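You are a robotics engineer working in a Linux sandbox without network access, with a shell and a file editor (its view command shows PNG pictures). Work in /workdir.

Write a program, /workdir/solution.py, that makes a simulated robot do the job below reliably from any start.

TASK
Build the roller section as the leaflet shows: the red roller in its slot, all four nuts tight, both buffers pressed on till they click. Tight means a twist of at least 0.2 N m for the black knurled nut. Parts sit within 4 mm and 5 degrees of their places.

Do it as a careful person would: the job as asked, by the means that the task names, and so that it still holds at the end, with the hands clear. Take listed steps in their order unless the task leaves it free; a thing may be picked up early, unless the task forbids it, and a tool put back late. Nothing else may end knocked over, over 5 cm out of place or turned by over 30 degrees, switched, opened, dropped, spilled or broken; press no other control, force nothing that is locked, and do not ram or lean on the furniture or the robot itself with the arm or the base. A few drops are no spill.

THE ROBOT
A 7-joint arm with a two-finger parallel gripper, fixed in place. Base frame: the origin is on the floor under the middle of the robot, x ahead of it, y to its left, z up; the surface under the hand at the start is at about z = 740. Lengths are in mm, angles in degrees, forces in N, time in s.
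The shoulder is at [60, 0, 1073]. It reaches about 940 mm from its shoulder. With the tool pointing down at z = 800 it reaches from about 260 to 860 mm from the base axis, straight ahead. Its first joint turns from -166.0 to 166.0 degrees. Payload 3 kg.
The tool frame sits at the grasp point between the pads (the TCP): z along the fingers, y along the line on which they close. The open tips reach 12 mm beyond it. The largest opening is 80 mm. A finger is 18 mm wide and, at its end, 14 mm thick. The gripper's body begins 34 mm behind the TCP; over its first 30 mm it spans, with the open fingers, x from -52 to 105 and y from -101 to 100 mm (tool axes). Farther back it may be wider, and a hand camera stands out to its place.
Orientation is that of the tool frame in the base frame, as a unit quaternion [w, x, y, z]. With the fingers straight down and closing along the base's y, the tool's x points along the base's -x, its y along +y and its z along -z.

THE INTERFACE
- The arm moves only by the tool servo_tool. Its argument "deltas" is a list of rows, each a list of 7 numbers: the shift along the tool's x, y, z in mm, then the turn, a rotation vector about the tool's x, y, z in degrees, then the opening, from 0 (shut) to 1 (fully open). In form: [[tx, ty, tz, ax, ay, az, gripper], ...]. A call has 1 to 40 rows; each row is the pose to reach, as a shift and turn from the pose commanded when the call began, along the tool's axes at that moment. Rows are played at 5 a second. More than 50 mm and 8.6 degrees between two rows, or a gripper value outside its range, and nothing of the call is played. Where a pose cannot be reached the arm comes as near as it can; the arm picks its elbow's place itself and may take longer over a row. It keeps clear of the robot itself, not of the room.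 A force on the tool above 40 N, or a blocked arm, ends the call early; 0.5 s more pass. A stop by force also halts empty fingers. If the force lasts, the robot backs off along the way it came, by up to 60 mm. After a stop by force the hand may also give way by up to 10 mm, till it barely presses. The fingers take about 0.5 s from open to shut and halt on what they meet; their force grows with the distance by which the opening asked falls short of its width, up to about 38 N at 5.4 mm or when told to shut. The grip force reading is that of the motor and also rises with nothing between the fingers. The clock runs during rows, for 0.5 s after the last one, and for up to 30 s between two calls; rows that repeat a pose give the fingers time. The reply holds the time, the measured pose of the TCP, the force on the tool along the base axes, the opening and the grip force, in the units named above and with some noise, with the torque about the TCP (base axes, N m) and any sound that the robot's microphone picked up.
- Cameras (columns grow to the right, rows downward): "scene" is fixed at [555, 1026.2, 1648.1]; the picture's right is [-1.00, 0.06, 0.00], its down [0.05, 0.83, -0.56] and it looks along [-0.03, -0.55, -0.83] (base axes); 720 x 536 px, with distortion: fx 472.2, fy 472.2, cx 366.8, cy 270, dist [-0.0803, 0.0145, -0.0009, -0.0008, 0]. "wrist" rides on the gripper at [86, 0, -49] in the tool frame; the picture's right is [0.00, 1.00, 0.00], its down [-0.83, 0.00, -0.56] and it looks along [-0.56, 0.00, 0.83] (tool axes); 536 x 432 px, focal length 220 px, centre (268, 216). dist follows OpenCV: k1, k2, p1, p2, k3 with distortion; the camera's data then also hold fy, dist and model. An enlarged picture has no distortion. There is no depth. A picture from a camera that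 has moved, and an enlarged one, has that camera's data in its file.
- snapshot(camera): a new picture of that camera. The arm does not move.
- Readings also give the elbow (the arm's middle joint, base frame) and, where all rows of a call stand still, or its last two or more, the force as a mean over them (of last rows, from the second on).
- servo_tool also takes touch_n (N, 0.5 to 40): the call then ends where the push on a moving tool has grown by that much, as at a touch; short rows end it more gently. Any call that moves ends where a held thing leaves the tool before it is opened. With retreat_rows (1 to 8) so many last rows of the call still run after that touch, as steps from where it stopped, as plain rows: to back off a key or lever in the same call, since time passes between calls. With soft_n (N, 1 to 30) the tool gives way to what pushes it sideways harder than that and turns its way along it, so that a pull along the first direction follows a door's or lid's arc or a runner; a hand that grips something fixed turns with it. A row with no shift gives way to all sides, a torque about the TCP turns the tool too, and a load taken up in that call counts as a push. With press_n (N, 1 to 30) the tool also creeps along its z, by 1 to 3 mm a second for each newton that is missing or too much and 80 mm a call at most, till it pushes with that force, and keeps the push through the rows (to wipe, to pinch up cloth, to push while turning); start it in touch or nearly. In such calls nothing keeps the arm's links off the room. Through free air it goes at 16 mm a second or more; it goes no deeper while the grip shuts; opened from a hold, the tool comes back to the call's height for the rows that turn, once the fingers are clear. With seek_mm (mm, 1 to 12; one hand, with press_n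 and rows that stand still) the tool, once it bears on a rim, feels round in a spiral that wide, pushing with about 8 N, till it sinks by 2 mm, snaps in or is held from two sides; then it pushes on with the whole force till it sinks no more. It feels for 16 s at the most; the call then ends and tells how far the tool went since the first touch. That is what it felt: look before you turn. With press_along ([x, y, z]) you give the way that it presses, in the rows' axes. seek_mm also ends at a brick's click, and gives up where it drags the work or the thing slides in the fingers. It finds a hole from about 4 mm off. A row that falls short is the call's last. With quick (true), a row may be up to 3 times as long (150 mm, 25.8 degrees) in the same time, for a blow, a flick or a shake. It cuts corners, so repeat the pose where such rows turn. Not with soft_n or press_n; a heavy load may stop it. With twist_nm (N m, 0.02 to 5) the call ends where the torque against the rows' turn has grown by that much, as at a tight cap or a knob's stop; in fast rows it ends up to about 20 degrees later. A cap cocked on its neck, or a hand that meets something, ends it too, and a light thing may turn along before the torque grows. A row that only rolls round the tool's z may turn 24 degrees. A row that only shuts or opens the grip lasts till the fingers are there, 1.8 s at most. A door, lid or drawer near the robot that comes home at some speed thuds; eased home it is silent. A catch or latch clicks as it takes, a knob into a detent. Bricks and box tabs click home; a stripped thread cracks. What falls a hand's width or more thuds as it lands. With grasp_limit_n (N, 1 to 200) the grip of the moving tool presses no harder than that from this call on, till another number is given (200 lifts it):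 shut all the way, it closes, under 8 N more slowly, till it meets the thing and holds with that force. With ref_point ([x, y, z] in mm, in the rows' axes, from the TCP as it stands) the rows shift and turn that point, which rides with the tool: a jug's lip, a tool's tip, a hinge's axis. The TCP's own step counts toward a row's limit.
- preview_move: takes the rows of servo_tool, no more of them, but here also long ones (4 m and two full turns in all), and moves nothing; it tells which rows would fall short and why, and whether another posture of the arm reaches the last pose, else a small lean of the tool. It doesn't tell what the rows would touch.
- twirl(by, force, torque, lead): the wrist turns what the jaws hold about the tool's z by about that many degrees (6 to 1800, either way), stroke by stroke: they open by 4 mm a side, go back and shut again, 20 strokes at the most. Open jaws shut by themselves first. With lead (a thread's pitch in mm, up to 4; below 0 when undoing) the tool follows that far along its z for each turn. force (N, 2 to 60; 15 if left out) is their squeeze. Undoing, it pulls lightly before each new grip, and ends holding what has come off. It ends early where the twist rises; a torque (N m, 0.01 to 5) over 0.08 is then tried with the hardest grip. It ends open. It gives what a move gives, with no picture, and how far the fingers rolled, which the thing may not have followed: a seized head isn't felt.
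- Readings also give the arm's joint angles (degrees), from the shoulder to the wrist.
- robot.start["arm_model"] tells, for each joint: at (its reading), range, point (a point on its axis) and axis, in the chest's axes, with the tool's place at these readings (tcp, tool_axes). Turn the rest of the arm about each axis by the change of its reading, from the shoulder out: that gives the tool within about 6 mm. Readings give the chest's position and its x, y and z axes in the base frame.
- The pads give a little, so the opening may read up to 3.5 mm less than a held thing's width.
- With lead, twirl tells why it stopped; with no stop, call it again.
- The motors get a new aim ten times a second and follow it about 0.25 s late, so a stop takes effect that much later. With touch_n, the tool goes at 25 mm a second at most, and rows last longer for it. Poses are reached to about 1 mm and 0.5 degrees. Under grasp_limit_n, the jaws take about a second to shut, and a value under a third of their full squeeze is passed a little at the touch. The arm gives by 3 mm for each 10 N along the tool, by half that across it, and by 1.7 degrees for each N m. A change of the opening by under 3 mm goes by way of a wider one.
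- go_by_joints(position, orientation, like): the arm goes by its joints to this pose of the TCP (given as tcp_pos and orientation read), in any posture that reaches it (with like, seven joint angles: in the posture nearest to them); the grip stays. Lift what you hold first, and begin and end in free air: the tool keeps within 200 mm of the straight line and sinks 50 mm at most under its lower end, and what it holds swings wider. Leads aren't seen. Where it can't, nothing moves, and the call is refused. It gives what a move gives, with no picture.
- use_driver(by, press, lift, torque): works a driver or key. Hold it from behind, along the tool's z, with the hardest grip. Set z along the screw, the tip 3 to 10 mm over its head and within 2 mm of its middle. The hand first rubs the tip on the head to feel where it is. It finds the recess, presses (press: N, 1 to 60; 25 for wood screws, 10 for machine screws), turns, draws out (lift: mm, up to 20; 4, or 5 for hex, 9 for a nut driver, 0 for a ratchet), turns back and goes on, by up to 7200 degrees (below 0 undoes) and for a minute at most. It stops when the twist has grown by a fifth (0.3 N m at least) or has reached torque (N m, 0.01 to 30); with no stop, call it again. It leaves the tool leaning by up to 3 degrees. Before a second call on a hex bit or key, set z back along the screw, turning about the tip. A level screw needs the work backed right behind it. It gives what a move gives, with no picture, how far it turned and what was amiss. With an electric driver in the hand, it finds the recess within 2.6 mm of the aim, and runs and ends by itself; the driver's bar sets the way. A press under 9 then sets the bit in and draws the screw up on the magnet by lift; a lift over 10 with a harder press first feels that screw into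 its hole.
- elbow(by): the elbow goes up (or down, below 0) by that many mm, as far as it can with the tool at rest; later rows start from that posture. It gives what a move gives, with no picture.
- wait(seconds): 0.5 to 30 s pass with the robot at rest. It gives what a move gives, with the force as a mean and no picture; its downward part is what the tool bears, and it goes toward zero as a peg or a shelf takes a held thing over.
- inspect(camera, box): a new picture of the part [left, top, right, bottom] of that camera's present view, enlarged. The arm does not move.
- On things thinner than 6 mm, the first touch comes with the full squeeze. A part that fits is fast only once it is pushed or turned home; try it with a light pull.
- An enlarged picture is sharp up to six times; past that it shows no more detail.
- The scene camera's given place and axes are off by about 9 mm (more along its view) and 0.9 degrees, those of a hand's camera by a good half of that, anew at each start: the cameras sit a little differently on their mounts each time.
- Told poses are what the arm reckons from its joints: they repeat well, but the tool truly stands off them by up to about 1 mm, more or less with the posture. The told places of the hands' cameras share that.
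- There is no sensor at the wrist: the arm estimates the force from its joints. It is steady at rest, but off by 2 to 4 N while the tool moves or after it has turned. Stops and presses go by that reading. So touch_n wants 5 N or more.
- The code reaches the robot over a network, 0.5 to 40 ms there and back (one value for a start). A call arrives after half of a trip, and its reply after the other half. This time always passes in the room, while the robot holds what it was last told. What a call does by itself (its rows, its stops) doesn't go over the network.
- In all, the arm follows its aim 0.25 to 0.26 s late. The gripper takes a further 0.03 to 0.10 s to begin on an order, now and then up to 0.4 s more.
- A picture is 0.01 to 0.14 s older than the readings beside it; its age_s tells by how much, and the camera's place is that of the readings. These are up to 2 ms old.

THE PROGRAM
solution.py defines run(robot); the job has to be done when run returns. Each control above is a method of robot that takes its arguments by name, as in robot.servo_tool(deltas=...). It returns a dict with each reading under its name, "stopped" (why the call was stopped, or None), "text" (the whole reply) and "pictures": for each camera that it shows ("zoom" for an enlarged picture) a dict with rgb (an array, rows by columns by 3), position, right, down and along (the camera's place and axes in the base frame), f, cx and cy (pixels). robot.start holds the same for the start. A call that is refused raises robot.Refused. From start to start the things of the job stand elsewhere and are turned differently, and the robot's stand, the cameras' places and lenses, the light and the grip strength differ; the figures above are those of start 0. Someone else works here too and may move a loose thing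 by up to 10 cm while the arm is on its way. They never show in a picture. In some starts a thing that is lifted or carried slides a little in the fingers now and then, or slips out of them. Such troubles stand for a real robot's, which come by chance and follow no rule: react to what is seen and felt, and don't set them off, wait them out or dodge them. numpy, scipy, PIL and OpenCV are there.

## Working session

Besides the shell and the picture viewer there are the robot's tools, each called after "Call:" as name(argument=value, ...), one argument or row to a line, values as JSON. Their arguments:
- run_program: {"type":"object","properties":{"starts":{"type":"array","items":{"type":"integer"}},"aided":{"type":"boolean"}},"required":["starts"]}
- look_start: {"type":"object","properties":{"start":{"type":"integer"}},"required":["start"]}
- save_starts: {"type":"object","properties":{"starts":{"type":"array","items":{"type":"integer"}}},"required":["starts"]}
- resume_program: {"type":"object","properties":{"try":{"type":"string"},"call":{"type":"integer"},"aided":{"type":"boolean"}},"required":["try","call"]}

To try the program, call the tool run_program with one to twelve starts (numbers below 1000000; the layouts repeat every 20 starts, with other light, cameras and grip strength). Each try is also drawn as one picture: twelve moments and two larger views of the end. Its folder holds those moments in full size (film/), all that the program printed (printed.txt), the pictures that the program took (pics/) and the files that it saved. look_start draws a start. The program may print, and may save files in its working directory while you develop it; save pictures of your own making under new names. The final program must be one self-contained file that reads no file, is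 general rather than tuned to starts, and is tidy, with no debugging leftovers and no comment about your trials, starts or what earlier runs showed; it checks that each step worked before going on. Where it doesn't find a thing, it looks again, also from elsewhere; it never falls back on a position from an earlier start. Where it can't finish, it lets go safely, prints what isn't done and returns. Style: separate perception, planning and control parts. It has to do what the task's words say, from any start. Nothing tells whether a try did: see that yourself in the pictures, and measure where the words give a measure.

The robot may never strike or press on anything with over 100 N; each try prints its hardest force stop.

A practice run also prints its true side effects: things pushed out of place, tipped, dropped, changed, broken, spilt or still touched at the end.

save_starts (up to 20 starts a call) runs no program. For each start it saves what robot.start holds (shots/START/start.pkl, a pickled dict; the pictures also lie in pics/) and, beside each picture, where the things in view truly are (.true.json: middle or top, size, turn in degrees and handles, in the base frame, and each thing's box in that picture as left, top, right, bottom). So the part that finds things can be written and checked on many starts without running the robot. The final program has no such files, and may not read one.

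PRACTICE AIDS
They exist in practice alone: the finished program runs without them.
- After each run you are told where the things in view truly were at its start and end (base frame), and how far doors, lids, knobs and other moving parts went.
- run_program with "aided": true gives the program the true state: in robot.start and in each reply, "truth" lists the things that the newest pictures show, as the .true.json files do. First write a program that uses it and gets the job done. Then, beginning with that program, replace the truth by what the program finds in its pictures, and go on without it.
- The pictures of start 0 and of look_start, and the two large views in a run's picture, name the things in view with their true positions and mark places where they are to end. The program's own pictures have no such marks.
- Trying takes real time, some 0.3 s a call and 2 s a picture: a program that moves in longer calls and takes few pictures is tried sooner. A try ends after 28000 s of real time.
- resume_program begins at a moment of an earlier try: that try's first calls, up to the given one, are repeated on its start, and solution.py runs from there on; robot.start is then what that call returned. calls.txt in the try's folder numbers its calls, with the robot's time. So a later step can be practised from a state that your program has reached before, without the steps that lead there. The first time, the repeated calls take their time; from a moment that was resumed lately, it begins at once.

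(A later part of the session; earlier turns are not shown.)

```bash
cd /workdir && cat src/4_job.py
```

```text
# ======================================================================================
# The job
# ======================================================================================

HIGH_Z, ATTEMPTS = 1110.0, 8
TIGHT_NM, ENOUGH_NM = 0.28, 0.21
BAR_SEARCH = 0.9 * np.array([0 * X, Y, -Y, X, -X])


class Job:
    def __init__(self, robot):
        self.troubles = (Trouble, robot.Refused)
        self.arm = Arm(robot)
        self.eyes = Eyes(robot, self.arm)
        self.world, self.grip, self.picked_at = None, None, None
        self.seats, self.started, self.way_made_for = [], None, None
        self.surveys, self.misses = 0, collections.Counter()

    # ---- Getting to know the bench ----

    def begin(self):
        """Finds the frame and the leaflet, reads the leaflet and trues up both cameras on the frame."""
        arm, eyes = self.arm, self.eyes
        arm.opening = FULL_OPENING
        arm.move(Pose((*arm.pose.p[:2], max(HIGH_Z, arm.pose.p[2])), arm.pose.R))
        frame = self.find_frame()
        eyes.bench = frame(grid(np.arange(-450, 450, 20), np.arange(-140, 200, 20), (0,)))
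        views, leaflet = [], None
        for second in (False, True):
            views += self.overview(frame, second)
            frame = spot_frame(views[-3], Chart(frame, (300, 300), 4)) or frame
            frame, seen = true_up_wrist(views, frame)
            leaflet = find_leaflet(views, Chart(frame, (500, 500), 6))
            if leaflet and seen > 0.6:
                break
        else:
            raise Trouble('the frame and the leaflet could not both be made out')
        self.world = World(frame, leaflet)
        red_slot = self.read_leaflet()
        close = []
        for tool in calibration_poses(frame):
            self.travel(tool)
            end = np.sign(frame.local(tool.p)[0])
            close += [eyes.look(eyes.wrist), *eyes.zoom(eyes.wrist, frame(end * grid((110, 215), (-55, 55), (0,)) + Z * 40))]
        self.world.frame, seen = true_up_wrist(views + close, frame)
        if seen < 0.6:
            raise Trouble('the frame could not be measured')
        self.seats = plan_seats(self.world, red_slot)
        self.true_up_scene()
        self.take_stock(views + [eyes.look(eyes.scene)])

    def find_frame(self):
        """Looks for the frame with the scene camera, and failing that with the hand camera from several places."""
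        arm, eyes = self.arm, self.eyes
        chart = Chart(upright((400, 0, BENCH_Z)), (700, 1000), 6)
        for azimuth in (None, 0, 40, -40, 80, -80):
            if azimuth is not None:
                arm.move(tool_pose(SHOULDER * X + 520 * bearing(azimuth) + Z * HIGH_Z, azimuth + 180))
            for camera in (eyes.scene, eyes.wrist):
                frame = spot_frame(eyes.look(camera), chart)
                if frame:
                    return frame
        raise Trouble('the frame is nowhere to be seen')

    def overview(self, frame, second):
        views = []
        for tool in overview_poses(frame, second):
            self.travel(tool)
            views.append(self.eyes.look(self.eyes.wrist))
        return views

    def true_up_scene(self):
        eyes, frame = self.eyes, self.world.frame
        self.travel(overview_poses(frame, False)[0])
        views = [eyes.look(eyes.scene)]
        aim_scene(views[0], frame)
        for end in (-1, 1):
            views += eyes.zoom(eyes.scene, frame(grid((30 * end, 225 * end), (-66, 66), (0, 50))))
        true_up_scene(views, frame)

    def read_leaflet(self):
        eyes, leaflet = self.eyes, self.world.leaflet
        panel = leaflet @ SHEET @ Pose(TOP_VIEW_MIDDLE)
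        corners = panel(grid(*[(-half, half) for half in TOP_VIEW_HALF], (0,)))
        for back, rise in ((230, 200), (260, 240), (200, 170)):
            place = panel.p - back * leaflet.y + Z * rise
            self.travel(tool_pose(place, heading(place - SHOULDER) + 345))
            for camera in (eyes.wrist, eyes.scene):
                slot = read_red_slot(eyes.zoom(camera, corners), leaflet)
                if slot is not None:
                    return slot
        raise Trouble('the leaflet could not be read')

    def take_stock(self, views):
        """Notes where the loose parts and the wooden holders are."""
        world = self.world
        chart = Chart(world.frame, (560, 340), 3)
        world.loose = []
        for kind in KINDS:
            missing = kind.count - sum(part.kind is kind for part in world.fitted)
            world.loose += find_parts(views, kind, missing, chart, world)
        world.wood = Wood([view for view in views if view.camera.on_hand], chart, world.solids())

    def survey(self):
        """Looks over the whole bench again, every other time from other places."""
        self.surveys += 1
        views = self.overview(self.world.frame, self.surveys % 2 == 0)
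        self.world.leaflet = find_leaflet(views, Chart(self.world.frame, (500, 500), 6)) or self.world.leaflet
        self.take_stock(views + [self.eyes.look(self.eyes.scene)])

    # ---- Moving about ----

    def travel(self, goal, step=45):
        arm = self.arm
        load = self.grip and self.grip.load()
        stops = self.world.route(arm.pose, goal, max(arm.width, arm.opening), load) if self.world else [goal]
        if stops:
            arm.move(*stops, step=min(step, 30) if load else step)
        arm.raise_elbow()

    def close_views(self, part, with_scene=False):
        """Enlarged views of a part from where the hand is; a bar gets a whole view and one for each end."""
        eyes, corners = self.eyes, part.corners()
        along = part.kind.faces[0].corners[:, 0]
        pieces = [corners[along * end > 145] for end in (-1, 1)] if part.kind is BAR else [corners]
        views = [eyes.look(eyes.wrist)] if part.kind is BAR else []
        for camera, piece in itertools.product((eyes.wrist, eyes.scene)[:1 + with_scene], pieces):
            views += eyes.zoom(camera, piece)
        return views

    # ---- Picking up ----

    def fetch(self, seat):
        """Gets a part for the seat into the hand, or at least into a better place."""
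        arm, world = self.arm, self.world
        if not any(part.kind is seat.kind for part in world.loose):
            self.survey()
        parts = [part for part in world.loose if part.kind is seat.kind]
        if not parts:
            raise Trouble(f'no loose {seat.kind.name} is in sight')
        parts = [part for part in parts if world.on_frame(part.pose.p)] or parts
        parts.sort(key=lambda part: world.leaflet.local(part.pose.p)[1])
        part = next((part for part in parts if plan_pick(world, squared(part, 25), seat, arm.pose)), parts[0])
        self.examine(part)
        grasp = plan_pick(world, part, seat, arm.pose)
        if grasp:
            self.grasp(part, grasp)
            world.loose.remove(part)
            self.grip, self.picked_at = Grip(part.kind, grasp.hold.closed, grasp.hold.width), arm.pose
            arm.move(arm.pose.shifted(Z * 25), step=10)
            arm.move(arm.pose.shifted(Z * 60), step=20)
        elif part.kind is BAR:
            self.pull_clear(part, seat)
        else:
            self.forget(part.kind)
            raise Trouble(f'the hand has no room to take the {part.kind.name}')

    def examine(self, part):
        """Measures a loose part from close by."""
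        world, views = self.world, []
        self.arm.opening = FULL_OPENING
        for tool in inspection_poses(world, part, self.arm.pose):
            self.travel(tool)
            views += self.close_views(part)
        found = measure(views, part, world.solids(without=part)) if views else None
        if not found or found.seen < part.kind.proof:
            world.phantoms.append(part)
            self.lose_track(part)
        part.pose, part.seen, part.views = found.pose, found.seen, views

    def forget(self, kind):
        """Drops what is known of the loose parts of a kind, so that they will be looked for again."""
        self.world.loose = [part for part in self.world.loose if part.kind is not kind]

    def lose_track(self, part):
        self.forget(part.kind)
        raise Trouble(f'the {part.kind.name} is not where it was')

    def grasp(self, part, grasp):
        """Goes down to the part, takes a last look and grips it."""
        arm = self.arm
        self.travel(backed(grasp.tool, STANDOFF))
        arm.opening = grasp.opening
        tool = arm.feel(backed(grasp.tool, 24), 20, 10) < 3 and self.last_look(part, grasp.tool)
        there = tool and arm.feel(tool, 4, 7) < 2.5
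        if there:
            arm.set_fingers(0)
        if not there or abs(arm.width - grasp.hold.width) > 3.8:
            self.world.failed_grasps.append(grasp.tool)
            arm.set_fingers(grasp.opening)
            arm.move(backed(grasp.tool, STANDOFF), step=20)
            self.lose_track(part)

    def last_look(self, part, tool):
        """The grasp corrected by one more picture, or None if the part has gone."""
        view, solids = self.eyes.look(self.eyes.wrist), self.world.solids(without=part)
        if refit([view], part.kind, part.pose, (1.5, 0.3), solids, NARROW).seen < 0.8 * part.kind.proof:
            return None
        return tool.shifted(refit(part.views + [view], part.kind, part.pose, (3, 0.3), solids, NARROW).pose.p - part.pose.p)

    def pull_clear(self, bar, seat):
        """Pulls a bar out by its end to where its middle can be gripped."""
        arm = self.arm
        plan = plan_pull(self.world, bar, seat, arm.pose)
        if not plan:
            self.forget(BAR)
            raise Trouble('the hand has no room to take the bar')
        grasp, stops = plan
        self.grasp(bar, grasp)
        try:
            for stop in stops:
                if arm.feel(stop, 5, 15) > 6:
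                    raise Trouble('the bar caught on something')
        finally:
            arm.set_fingers(grasp.opening + 8)
            arm.move(arm.pose.shifted(Z * STANDOFF), step=20)
            self.survey()

    # ---- Putting in ----

    def measure_grip(self, with_scene):
        """Sees how the part sits in the fingers now."""
        grip = self.grip
        if self.arm.width < grip.width / 2:
            raise Trouble(f'the {grip.kind.name} has left the fingers')
        expected = Part(grip.kind, self.arm.pose @ grip.tool.inverse())
        views = self.close_views(expected, with_scene)
        tool = self.arm.pose
        found = refit(views, grip.kind, tool @ grip.tool.inverse(), (2, 1.5), self.world.solids(), WIDE)
        if found.seen < 0.6 * grip.kind.proof:
            self.put_back()
            raise Trouble(f'the {grip.kind.name} cannot be made out in the fingers')
        grip.tool = found.pose.inverse() @ tool

    def line_up(self, seat):
        """Brings the part over its seat, and returns the tool's pose that would seat it."""
        arm, rise, goal = self.arm, Z * (seat.entry + 7), None
        for _ in range(5):
            earlier, goal = goal, plan_placing(self.world, seat, self.grip, arm.pose)
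            if not goal:
                self.put_back()
                raise Trouble(f'the {seat.kind.name} sits badly in the fingers')
            if apart(arm.pose, goal.shifted(rise)) > 30:
                self.travel(goal.shifted(rise + Z * 35))
            arm.settle(goal.shifted(rise))
            if earlier and apart(earlier, goal, max(seat.kind.half)) < 2:
                return goal
            self.measure_grip(with_scene=True)
        raise Trouble(f'the {seat.kind.name} keeps shifting in the fingers')

    def place(self, seat):
        """Lowers the part into its seat and lets go."""
        goal = self.line_up(seat)
        lower = {BAR: self.lower_bar, NUT: self.lower_nut, BUFFER: self.lower_buffer}.get(seat.kind, self.lower_roller)
        if not lower(goal, seat):
            self.misses[seat] += 1
            self.arm.move(goal.shifted(Z * (seat.entry + 10)), step=8)
            raise Trouble(f'{seat.name} did not go down into its place')
        self.let_go()

    def lower_roller(self, goal, seat):
        return self.arm.feel(goal.shifted(Z * 12), 5, 7) < 3 and self.arm.feel(goal, 2, 7) < 4

    def lower_bar(self, goal, seat):
        """Goes down onto the studs, aiming a little differently after each miss, and then on past the hubs."""
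        arm, frame = self.arm, self.world.frame
        goal = goal.shifted(frame.R @ BAR_SEARCH[self.misses[seat] % len(BAR_SEARCH)])
        if arm.feel(goal.shifted(Z * 10), 2, 7) > 2:
            return False
        self.measure_grip(with_scene=True)
        holes = seat.pose.local((arm.pose @ self.grip.tool.inverse())([X * STUD_X, -X * STUD_X]))
        if holes[:, 2].max() > seat.entry - 4:
            return False
        outward = 0.6 * unit(level(seat.pose.p - frame.p))
        arm.feel(goal.shifted(outward + Z * 9), 1, 7)
        arm.feel(goal.shifted(outward + Z * 4), 1, 7)
        return True

    def make_way(self, bar_seat):
        """Slides each roller away from the bar's side, or else the bar may come to rest on its hub."""
        arm = self.arm
        seats = [seat for seat in self.seats if seat.kind in ROLLERS]
        for seat in sorted(seats, key=lambda seat: np.linalg.norm(seat.pose.p - arm.pose.p)):
            arm.opening = FULL_OPENING
            tool = plan_making_way(self.world, seat, bar_seat, arm.pose)
            if tool:
                self.travel(tool, step=20)
                arm.set_fingers(0)
                missing = abs(arm.width - DRUM_LENGTH) > 5
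                arm.set_fingers(FULL_OPENING)
                if missing:
                    self.world.fitted.remove(seat.part)
                    self.lose_track(seat.part)
        arm.move(arm.aim.shifted(Z * 45), step=20)
        self.way_made_for = bar_seat

    def lower_nut(self, goal, seat):
        if self.arm.feel(goal, 1.5, 6) > 2.5:
            self.arm.press(8, seek_mm=4)
        return self.arm.pose.p[2] - goal.p[2] < 2.5

    def lower_buffer(self, goal, seat):
        """Presses the buffer on till it clicks."""
        arm = self.arm
        arm.feel(goal.shifted(-Z * 3), 1.5, 9)
        for force, search in ((10, {'seek_mm': 4}), (20, {}), (30, {})):
            if 'snap' in arm.text or 'click' in arm.text:
                break
            if not search or arm.pose.p[2] - goal.p[2] > 8:
                arm.press(force, **search)
        return 'snap' in arm.text or 'click' in arm.text

    def let_go(self):
        self.arm.set_fingers(self.grip.release)
        self.grip = None
        self.arm.move(self.arm.pose.shifted(Z * 20), self.arm.pose.shifted(Z * 60), step=15)

    def put_back(self):
        """Sets the held part down where it was taken from."""
        kind = self.grip.kind
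        self.travel(self.picked_at.shifted(Z * STANDOFF))
        self.arm.feel(self.picked_at, 3, 7)
        self.let_go()
        self.forget(kind)

    def tighten(self, seat):
        """Runs the nut down its stud till the twist has stopped two strokes in a row, and then snugs it up."""
        arm, opening = self.arm, 2 * NUT.half[0] + 6
        top = tool_pose(seat.pose.p + Z * 11, heading(seat.pose.p - SHOULDER) + ROLL_MIDDLE + 105)
        self.travel(top.shifted(Z * 45))
        nut = self.locate(NUT, seat.pose.shifted(-Z * NUT_TRAVEL / 2), (4, 3))
        self.started = seat if nut and np.linalg.norm(level(nut.pose.p - seat.pose.p)) < 3 else None
        if not self.started:
            self.forget(NUT)
            raise Trouble(f'{seat.name} is not on its stud')
        sunk, stops = np.clip(seat.pose.p[2] - nut.pose.p[2], 0, NUT_TRAVEL), 0
        arm.opening = opening
        arm.settle(top.shifted(Z * 14))
        if arm.feel(top.shifted(-Z * sunk), 3, 7) > 2.5:
            arm.move(top.shifted(Z * 60), step=15)
            raise Trouble(f'the fingers do not fit round {seat.name}')
        for _ in range(26):
            start = top.shifted(-Z * min(sunk + 0.3, NUT_TRAVEL))
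            angle, step = (48, 4) if stops else (7 * ROLL_STEP, ROLL_STEP)
            twist = TIGHT_NM if sunk < NUT_TRAVEL + THREAD_PITCH else ENOUGH_NM
            turned, stopped = arm.wind(start, angle, step, twist, opening)
            sunk, stops = sunk + THREAD_PITCH * turned / 360, (stops + 1) * stopped
            if stops == 2:
                arm.wind(start, 32, 4, 2 * TIGHT_NM, opening)
                break
        arm.move(arm.aim.shifted(Z * 20), arm.aim.shifted(Z * 60), step=15)
        if stops < 2:
            raise Trouble(f'{seat.name} did not come tight')

    def locate(self, kind, pose, doubt):
        """A part of that kind as it is seen near pose from where the hand is, or None."""
        views = self.close_views(Part(kind, pose), with_scene=True)
        found = refit(views, kind, pose, doubt, self.world.solids(), WIDE)
        return found if found.seen > 0.8 * kind.proof else None

    def check(self, seat):
        found = self.locate(seat.kind, seat.part.pose, (2, 3))
        if not found or np.linalg.norm(found.corners() - seat.part.corners(), axis=1).max() > 3.5:
            self.forget(seat.kind)
            raise Trouble(f'{seat.name} is not in its place')
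        self.world.fitted.append(seat.part)

    def install(self, seat):
        """Fetches a part and puts it in; a nut that is already on its stud is only tightened."""
        if seat.kind is BAR and seat is not self.way_made_for:
            self.make_way(seat)
        if seat is not self.started:
            for _ in range(3):
                if not self.grip:
                    self.fetch(seat)
            if not self.grip:
                raise Trouble(f'the {seat.kind.name} could not be taken up')
            self.place(seat)
        if seat.kind is NUT:
            self.tighten(seat)
        self.check(seat)

    def recover(self):
        """After trouble: notes whether the part is still held, and gets the hand into the open."""
        arm = self.arm
        arm.set_fingers(arm.opening)
        if self.grip and arm.width < self.grip.width / 2:
            self.forget(self.grip.kind)
            self.grip = None
        lowest = BENCH_Z + 130
        if arm.pose.p[2] < lowest:
            arm.feel(Pose((*arm.pose.p[:2], lowest), arm.pose.R), 10, 25)

    def pending(self):
        return [seat for seat in self.seats if seat.part not in self.world.fitted]

    def build(self):
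        self.begin()
        failures = collections.Counter()
        while self.pending():
            seat = self.pending()[0]
            try:
                self.install(seat)
            except self.troubles as trouble:
                print(f'{seat.name}: {trouble}')
                self.recover()
                failures[seat] += 1
                if failures[seat] == ATTEMPTS:
                    raise Trouble(f'{seat.name} could not be fitted') from trouble

    def withdraw(self):
        """Sets down whatever is still held and takes the hand away from the work."""
        try:
            if self.grip:
                self.put_back()
            if self.world:
                self.travel(overview_poses(self.world.frame, False)[0])
        except self.troubles:
            if self.grip:
                self.arm.feel(Pose((*self.arm.pose.p[:2], BENCH_Z), self.arm.pose.R), 5, 7)
                self.arm.set_fingers(self.grip.release)
            self.arm.feel(self.arm.pose.shifted(Z * 100), 10, 25)


def run(robot):
    job = Job(robot)
    try:
        job.build()
        print('The roller section is built.')
    except job.troubles as trouble:
        print(f'Stopped: {trouble}. Not done: {", ".join(seat.name for seat in job.pending()) or "everything"}.')
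    finally:
        job.withdraw()
```

```bash
cd /workdir && cat src/1_perception.py
```

```text
# ======================================================================================
# Perception
# ======================================================================================

BENCH_RGB = np.array([0.90, 1.0, 0.88])
# Ranges of lightness, red over blue and green over both, each as (low, high, softness).
COLOURS = {
    'bench': ((0.3, 9, 0.1), (-0.1, 0.13, 0.06), (0.07, 0.2, 0.03)),
    'paper': ((0.55, 9, 0.15), (0.05, 0.27, 0.04), (-0.02, 0.075, 0.03)),
    'steel': ((0.85, 9, 0.7), (-0.3, 0.3, 0.1), (-0.1, 0.09, 0.06)),
    'dark': ((-9, 0.58, 0.25), (-0.4, 0.3, 0.2), (-0.2, 0.12, 0.08)),
    'black': ((-9, 0.48, 0.2), (-0.4, 0.65, 0.2), (-0.2, 0.12, 0.08)),
    'grey': ((0.27, 1.15, 0.14), (-0.25, 0.09, 0.08), (-0.1, 0.06, 0.04)),
    'wood': ((0.3, 9, 0.1), (0.38, 1.0, 0.15), (0.0, 0.22, 0.06)),
    'yellow': ((0.15, 9, 0.1), (0.8, 9, 0.3), (0.27, 9, 0.15)),
    'red': ((0.15, 9, 0.1), (0.55, 9, 0.4), (-9, -0.25, 0.2)),
    'blue': ((0.1, 9, 0.1), (-9, -0.5, 0.4), (-9, 9, 1)),
}


def likeness(colour, rgb):
    """How well balanced pixels fit a colour's name, from 0 to 1."""
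    r, g, b = np.moveaxis(rgb + 0.03, -1, 0)
    fit = 1.0
    for value, (low, high, soft) in zip(((r + g + b) / 3, np.log(r / b), np.log(g * g / (r * b)) / 2), COLOURS[colour]):
        fit = fit * np.clip(np.minimum(value - low, high - value) / soft + 0.5, 0, 1)
    return fit


def told_pose(picture):
    axes = np.column_stack([picture[key] for key in ('right', 'down', 'along')])
    return Pose(picture['position'], Rotation.from_matrix(axes).as_matrix())


class Camera:
    """A camera's gain for each colour, and the correction that takes its told pose to its true one."""

    def __init__(self, name, picture):
        self.name, self.picture, self.on_hand = name, picture, name == 'wrist'
        self.gain, self.correction = None, Pose()
        self.samples, self.mount, self.offset = [], Pose(HAND_CAMERA), np.zeros(3)

    def learn_mount(self, picture, tool):
        """The hand camera's told pose is the tool's with a mount on it, plus an offset that is fixed in the room."""
        self.samples.append((tool, told_pose(picture)))
        rows = [np.hstack([tool.R, np.eye(3)]) for tool, _ in self.samples] + [0.1 * np.eye(3, 6)]
        misfits = [told.p - tool(HAND_CAMERA) for tool, told in self.samples] + [np.zeros(3)]
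        shift, self.offset = np.linalg.lstsq(np.vstack(rows), np.concatenate(misfits))[0].reshape(2, 3)
        axes = Rotation.from_matrix([tool.R.T @ told.R for tool, told in self.samples]).mean().as_matrix()
        self.mount = Pose(HAND_CAMERA + shift, axes)

    def tool_at(self, picture):
        return told_pose(picture).shifted(-self.offset) @ self.mount.inverse()


class View:
    """One picture, with where it was taken from and what of the robot stood in its way."""

    def __init__(self, camera, picture, told, blockers):
        self.camera, self.told, self.blockers, self.gain = camera, told, blockers, camera.gain
        self.rgb = cv2.GaussianBlur(np.asarray(picture['rgb'], np.float32), (0, 0), 0.7)
        self.size = np.array(self.rgb.shape[1::-1])
        self.focal = np.array([picture['f'], picture.get('fy', picture['f'])])
        self.centre = np.array([picture['cx'], picture['cy']]) - 0.5
        self.dist, self.weight = picture.get('dist'), 1.0

    pose = property(lambda self: self.told.shifted(-self.camera.offset) @ self.camera.correction)

    def project(self, points):
        q = self.pose.local(points)
        xy = q[..., :2] / np.maximum(q[..., 2:], 1.0)
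        if self.dist is not None:
            k1, k2, p1, p2, k3 = self.dist
            r2 = np.minimum((xy ** 2).sum(axis=-1, keepdims=True), 1.5)
            skew = 2 * (xy @ [p2, p1])[..., None]
            xy = xy * (1 + r2 * (k1 + r2 * (k2 + r2 * k3)) + skew) + r2 * [p2, p1]
        return xy * self.focal + self.centre

    def scale(self, points):
        """Pixels per mm at the points."""
        return self.focal[0] / np.maximum(self.pose.local(points)[..., 2], 1.0)

    def shows(self, points, solids=()):
        pixels, eye = self.project(points), self.pose.p
        shown = ((pixels > 3) & (pixels < self.size - 4)).all(axis=1)
        nearer = points + 4 * unit(eye - points)
        for solid in (*self.blockers, *solids):
            if shown.any():
                shown[shown] = ~solid.hides(eye, nearer[shown], 0.7)
        return shown

    def sample(self, pixels):
        """Balanced colours at a two-dimensional array of pixels."""
        return self.gain * cv2.remap(self.rgb, pixels.astype(np.float32), None, cv2.INTER_LINEAR,
                                     borderMode=cv2.BORDER_REPLICATE)

    def balance(self, bench_points):
        """Sets the gains so that the bench has its usual colour, if enough of it shows."""
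        points = bench_points[self.shows(bench_points)]
        if len(points) < 40:
            return
        self.gain = 1.0
        raw = self.sample(self.project(points)[None])[0] + 1
        green = np.log(raw[:, 1] ** 2 / (raw[:, 0] * raw[:, 2])) / 2
        bench = (green > 0.06) & (green < 0.25) & (raw[:, 1] > 0.95 * raw[:, 0]) & (raw[:, 1] > 90)
        if bench.sum() >= 30 or self.camera.gain is None:
            self.camera.gain = BENCH_RGB / np.median(raw[bench] if bench.sum() >= 30 else raw, axis=0)
        self.gain = self.camera.gain


class Trace:
    """The edges that one view shows near the outlines of a model's convex faces."""

    STEPS = np.arange(-27, 24)

    def __init__(self, view, pose, faces, solids, reach):
        self.view = view
        outlines = [self.outline(pose, face) for face in faces]
        points, normals = (np.vstack(column) for column in zip(*outlines))
        colours = np.repeat([face.colour for face in faces], [len(o[0]) for o in outlines])
        shown = view.shows(pose(points), solids)
        self.points, self.normals, self.shown = points[shown], normals[shown], shown.sum()
        self.share = self.shown / sum(face.rim / face.spacing for face in faces)
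        self.targets, self.scale = view.project(pose(self.points)), view.scale(pose(self.points))
        if self.shown:
            self.search(colours[shown], reach)
        self.noise = np.hypot(0.35, max(faces[0].ragged, 0 if view.camera.on_hand else 0.3) * self.scale)

    def outline(self, pose, face):
        corners = face.corners[self.view.pose.local(pose(face.corners))[:, 2] > 8]
        if len(corners) < 3:
            return np.zeros((0, 3)), np.zeros((0, 2))
        pixels = self.view.project(pose(corners))
        ring = cv2.convexHull(pixels.astype(np.float32), returnPoints=False)[:, 0]
        ring = np.append(ring, ring[0])
        run = np.append(0, np.cumsum(np.linalg.norm(np.diff(corners[ring], axis=0), axis=1)))
        at = np.arange(face.spacing / 2, run[-1], face.spacing)
        points = np.column_stack([np.interp(at, run, corners[ring, k]) for k in range(3)])
        tangents = unit(np.diff(pixels[ring], axis=0))[np.searchsorted(run, at) - 1]
        return points, tangents[:, ::-1] * [1, -1]

    def search(self, colours, reach):
        """Moves each target along its normal to the best edge, and drops those that find none."""
        pitch = np.maximum(max(reach / 20, 0.25) * self.scale, 0.6)
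        lines = self.targets[:, None] + (pitch[:, None] * self.STEPS)[..., None] * self.normals[:, None]
        rgb = self.view.sample(lines)
        own = np.zeros(rgb.shape[:2])
        for colour in set(colours):
            own[colours == colour] = likeness(colour, rgb[colours == colour])
        steps = self.STEPS[7:-3]

        def along(values, shift):
            return values[:, 7 + shift:7 + shift + len(steps)]

        contrast = np.linalg.norm(along(rgb, 1) - along(rgb, -1), axis=2)
        offset = pitch[:, None] * steps / np.maximum(reach * self.scale, 2.5)[:, None]
        inside = np.max([along(own, -2), along(own, -3), 0.4 * along(own, -7)], axis=0)
        outside = np.minimum(along(own, 2), along(own, 3))
        merit = np.sqrt(contrast) * inside * (1 - 0.75 * outside) * np.exp(-offset ** 2) * (abs(offset) <= 1)
        rows, best = np.arange(len(rgb)), merit.argmax(axis=1).clip(3, merit.shape[1] - 4)
        found = (merit[rows, best] > 0.05) & (contrast[rows, best] > 0.05)
        for _ in range(2):
            best = best + np.stack([contrast[rows, best + k] for k in (-1, 0, 1)]).argmax(axis=0) - 1
        before, peak, after = (contrast[rows, best + k] for k in (-1, 0, 1))
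        shift = np.clip((after - before) / np.maximum(4 * peak - 2 * before - 2 * after, 1e-6), -0.5, 0.5)
        self.targets = self.targets + (pitch * (steps[best] + shift))[:, None] * self.normals
        self.points, self.normals, self.targets, self.scale = (
            array[found] for array in (self.points, self.normals, self.targets, self.scale))

    def misfit(self, pose, swell):
        """How far the outline, swollen by so many mm, lies outside the edges, in units of their noise."""
        pixels = ((self.view.project(pose(self.points)) - self.targets) * self.normals).sum(axis=1)
        return (pixels + swell * self.scale) / self.noise


def align(views, faces, place, spread, solids, reaches):
    """Finds the values x, each expected within its spread of zero, for which the faces at place(x) fit
    the edges in the views. Returns that pose and the share of the visible outline that bears it out."""
    spread = np.append(spread, 0.25)
    x = np.zeros(len(spread))
    for reach in reaches:
        pose = place(x[:-1] * spread[:-1])
        traces = [Trace(view, pose, faces, solids(pose), reach) for view in views]

        def misfit(values):
            placed = place(values[:-1] * spread[:-1])
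            return np.concatenate([trace.misfit(placed, values[-1] * spread[-1]) for trace in traces])

        errors = misfit(x)
        slopes = np.column_stack([(misfit(x + 0.01 * axis) - errors) / 0.01 for axis in np.eye(len(x))])
        tolerance = np.concatenate([np.maximum(reach * t.scale / t.noise / 3, 1.5) for t in traces])
        trust = np.concatenate([np.full(len(t.points), t.view.weight * min(1, 40 / max(t.shown, 1))) for t in traces])
        step = np.zeros(len(x))
        for _ in range(6):
            weights = trust / tolerance / (1 + ((errors + slopes @ step) / tolerance) ** 2) ** 2
            step = -np.linalg.solve(slopes.T * weights @ slopes + np.eye(len(x)), slopes.T * weights @ errors + x)
        x += step
        x[-1] = np.clip(x[-1], -1.5, 1.5)
    matched = np.sum(abs(misfit(x)) < 4)
    shown = sum(trace.shown for trace in traces)
    return place(x[:-1] * spread[:-1]), matched / max(shown, 1) * min(1, 4 * sum(t.share for t in traces))


WIDE, NARROW = (12, 8, 5, 3, 2, 1.5), (4, 2.5, 1.5, 1.2)


def refit(views, kind, pose, doubt, solids, reaches):
    """The part of that kind near pose as the views show it. doubt is how far off pose may be: in mm sideways,
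    in mm up or down, and in degrees."""
    spread = np.repeat(np.array(doubt, float), (2, 1, 3))
    if kind.round_axis is not None:
        spread[3 + kind.round_axis] = 0

    def place(x):
        return Pose(pose.p + x[:3], pose.R @ turn(x[3:]))

    return Part(kind, *align(views, kind.faces, place, spread, lambda _: solids, reaches))


class Chart:
    """A map of a level rectangle of the bench, on which patterns of colour are sought."""

    def __init__(self, pose, half, cell):
        self.pose, self.half, self.cell = pose, np.array(half), cell
        xs, ys = (np.arange(-h, h + cell / 2, cell) for h in half)
        self.shape, self.points = (len(xs), len(ys)), pose(grid(xs, ys, (0,)))

    def paint(self, views, colour, height, solids=()):
        """How much of the colour the views show at that height: from -1 to 1, and 0 where none sees it."""
        points = self.points + self.pose.z * height
        total, count = np.zeros(self.shape), np.zeros(self.shape)
        for view in views:
            shown = view.shows(points, solids).reshape(self.shape)
            total += shown * (2 * likeness(colour, view.sample(view.project(points).reshape(*self.shape, 2))) - 1)
            count += shown
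        return (total / np.maximum(count, 1)).astype(np.float32)

    def kernel(self, patches, yaw):
        size = int(max(np.hypot(*np.max(np.abs([low, high]), axis=0)) for low, high, _ in patches) / self.cell) + 1
        steps = np.arange(-size, size + 1) * self.cell
        q = (grid(steps, steps, (0,)) @ turn(Z * yaw))[:, :2]
        label = np.full(len(q), -1)
        for index, (low, high, _) in enumerate(patches):
            label[((q >= low) & (q <= high)).all(axis=1)] = index
        kernel = sum(weight * (label == k) / max(np.sum(label == k), 1) for k, (*_, weight) in enumerate(patches))
        return kernel.reshape(len(steps), -1).astype(np.float32)

    def matches(self, views, pattern, yaws, apart, solids=()):
        """Yields (score, pose) for a pattern, best first. Its layers are (colour, height, patches), and a
        patch is (low corner, high corner, weight); later patches cover earlier ones."""
        layers = [(self.paint(views, colour, height, solids), patches) for colour, height, patches in pattern]
        scores = np.array([sum(cv2.filter2D(paint, -1, self.kernel(patches, yaw), borderType=cv2.BORDER_CONSTANT)
                               for paint, patches in layers).ravel() for yaw in yaws])
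        best = scores.max(axis=0) / sum(abs(patch[2]) for _, patches in layers for patch in patches)
        while best.max() > 0:
            k = best.argmax()
            pose = Pose(self.points[k], self.pose.R @ turn(Z * yaws[scores[:, k].argmax()]))
            yield best[k], pose
            best[(abs(pose.local(self.points)[:, :2]) <= apart).all(axis=1)] = 0


FRAME_PATTERN = [
    ('dark', 15, [((-250, -95), (250, 95), -1), ((-220, -66), (220, 66), 0), ((-190, -25), (190, 25), 1)]),
    ('steel', RAIL_TOP, [((-195, -52), (195, -38), 0.5), ((-195, 38), (195, 52), 0.5),
                         ((204, -30), (222, 30), 0.4), ((-222, -30), (-204, 30), -0.4)])]


def leaflet_pattern():
    layers = [('paper', 0, [((-LEAFLET_HALF, -20), (LEAFLET_HALF, -2), -1)])]
    for height in (10, 50, 100):
        y = height * np.tan(np.radians(LEAFLET_LEAN))
        layers.append(('paper', height, [((-LEAFLET_HALF - 30, y - 6), (LEAFLET_HALF + 30, y + 6), -0.4),
                                         ((-LEAFLET_HALF, y - 6), (LEAFLET_HALF, y + 6), 0.6)]))
    return layers


def spot_frame(view, chart):
    """Roughly where the frame stands, or None."""
    score, pose = next(chart.matches([view], FRAME_PATTERN, np.arange(0, 360, 4), (50, 50)), (0, None))
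    return pose if score > 0.35 else None


def fit_frame(views, faces, frame, spread, camera_spread, reaches):
    """Fits the frame to one camera's views, and with it that camera's correction."""
    camera, correction = views[0].camera, views[0].camera.correction

    def place(x):
        camera.correction = correction.nudged(x[6:])
        return frame.nudged(x[:6])

    return align(views, faces, place, np.concatenate([spread, camera_spread]), frame_solids, reaches)


def true_up_wrist(views, frame):
    """Fits the frame and the hand camera to each other. Returns the frame's pose and how well it is borne out."""
    frame = upright((*frame.p[:2], BENCH_Z), heading(frame.x))
    for faces, reaches in ((PLAIN_FRAME, (14, 10, 7, 4, 2.5)), (SLOTTED_FRAME, (2.5, 1.5, 1.5))):
        frame, seen = fit_frame(views, faces, frame, (10, 10, 0.1, 0.05, 0.05, 2), (5, 5, 7, 0.6, 0.6, 0.6), reaches)
    return frame, seen


def aim_scene(view, frame):
    """Corrects the scene camera roughly, so that it sees the frame where the frame is."""
    apparent = spot_frame(view, Chart(frame, (300, 300), 6)) or frame
    apparent, _ = fit_frame([view], PLAIN_FRAME, apparent, (15, 15, 0.1, 0.1, 0.1, 3), np.zeros(6), (12, 8, 5))
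    view.camera.correction = view.told.inverse() @ frame @ apparent.inverse() @ view.pose


def true_up_scene(views, frame):
    """Fits the scene camera to the frame: first to its plate, and at last to its upper faces alone."""
    stages = (PLAIN_FRAME[:2], (12, 10, 8, 5)), (PLAIN_FRAME, (5, 3, 2)), (SLOTTED_FRAME[1:], (3, 2, 1.5, 1.5))
    for faces, reaches in stages:
        fit_frame(views, faces, frame, np.zeros(6), (8, 8, 15, 0.8, 0.8, 0.8), reaches)


def find_leaflet(views, chart):
    """The leaflet's stand, from views of its front, or None."""
    for _, pose in itertools.islice(chart.matches(views, leaflet_pattern(), np.arange(0, 360, 3), (100, 100)), 5):
        pose, seen = align(views, LEAFLET_FACES, pose.nudged, (15, 15, 1, 0.3, 0.1, 3), lambda _: (), (20, 12, 6, 3, 2))
        if seen > 0.55:
            return pose
    return None


def read_red_slot(views, leaflet):
    """The slot in which the leaflet's view from above shows the red roller, or None."""
    chart = Chart(leaflet @ SHEET @ Pose(TOP_VIEW_MIDDLE), TOP_VIEW_HALF, 0.5)
    across = chart.pose.local(chart.points)[:, 0]
    bars, red, buffers = (across[chart.paint(views, colour, 0).ravel() > 0] for colour in ('blue', 'red', 'yellow'))
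    if len(bars) < 400 or len(red) < 200 or len(buffers) < 30:
        return None
    left, right = np.percentile(bars, [0.5, 99.5])
    middle = (left + right) / 2
    along = (np.median(red) - middle) / (right - left) * 2 * (STUD_X - NUT.half[0]) * np.sign(np.median(buffers) - middle)
    slot = int(abs(SLOTS - along).argmin())
    return slot if abs(SLOTS[slot] - along) < 20 else None


def find_parts(views, kind, count, chart, world):
    """Up to count loose parts of a kind on the chart. The usual ways for them to lie are tried first."""
    parts, screens = [], leaflet_solids(world.leaflet) + [s for part in world.fitted for s in part.solids()]
    for rise, tipped in itertools.product((7, 52), kind.attitudes):
        if len(parts) >= count:
            break
        half = abs(turn(X * tipped) @ kind.half)
        core = np.maximum(half[:2] - 3, 4)
        pattern = [(kind.faces[0].colour, rise + half[2],
                    [(-half[:2] - 11, half[:2] + 11, -0.7), (-half[:2] - 3, half[:2] + 3, 0), (-core, core, 1)])]
        yaws = [0] if half[0] == half[1] else np.arange(0, 180, 2 if kind is BAR else 15)
        matches = chart.matches(views, pattern, yaws, (2 * half[0] - 8, 2 * half[1] + 2), screens)
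        fits = [refit(views, kind, pose @ Pose(Z * (rise + half[2]), turn(X * tipped)), (6, 6, 5), screens, WIDE)
                for score, pose in itertools.islice(matches, count + 5) if score > 0.25]
        for part in sorted(fits, key=world.credit, reverse=True):
            fresh = not any(part.overlaps(other, views) for other in parts + world.fitted if other.kind is kind)
            if part.seen > kind.proof and fresh and world.has_room_for(part):
                parts.append(part)
    return parts[:count]


def measure(views, part, solids):
    """A loose part's pose from close views, trying each way up that it might be."""
    kind = part.kind
    turns = {BAR: (0, 90), BUFFER: (0, 180)}.get(kind, (0,))
    starts = [squared(Part(kind, part.pose @ Pose(R=turn(X * angle))), 45 if kind is BAR else 10) for angle in turns]
    starts = [start for start in starts if kind is not BUFFER or start.pose.z[2] > -0.7]
    fits = [refit(views, kind, start.pose, (5, 5, 4), solids, WIDE) for start in starts]
    return squared(max(fits, key=lambda fit: fit.seen), 12 if kind is BAR else 4)


def squared(part, within):
    """The part set level, if it is within so many degrees of that; a bar keeps the slope of its length."""
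    up = unit(Z - part.pose.x * part.pose.x[2]) if part.kind is BAR else Z
    tip = min((shortest_turn(axis, up) for axis in (*part.pose.R.T, *-part.pose.R.T)), key=np.linalg.norm)
    return Part(part.kind, part.pose.turned(tip), part.seen) if np.linalg.norm(tip) <= within else part


class Wood:
    """Where the racks, the rest and the tray are."""

    TOP = 12.0

    def __init__(self, views, chart, solids):
        self.chart = chart
        free = (chart.paint(views, 'wood', self.TOP, solids) < 0.2).astype(np.uint8)
        self.gaps = chart.cell * (cv2.distanceTransform(free, cv2.DIST_L2, 3) - 0.5)

    def distance(self, points):
        q = self.chart.pose.local(points)
        cells = np.clip(np.round((q[:, :2] + self.chart.half) / self.chart.cell), 0, np.array(self.chart.shape) - 1)
        return np.maximum(self.gaps[tuple(cells.astype(int).T)], q[:, 2] - self.TOP)
```

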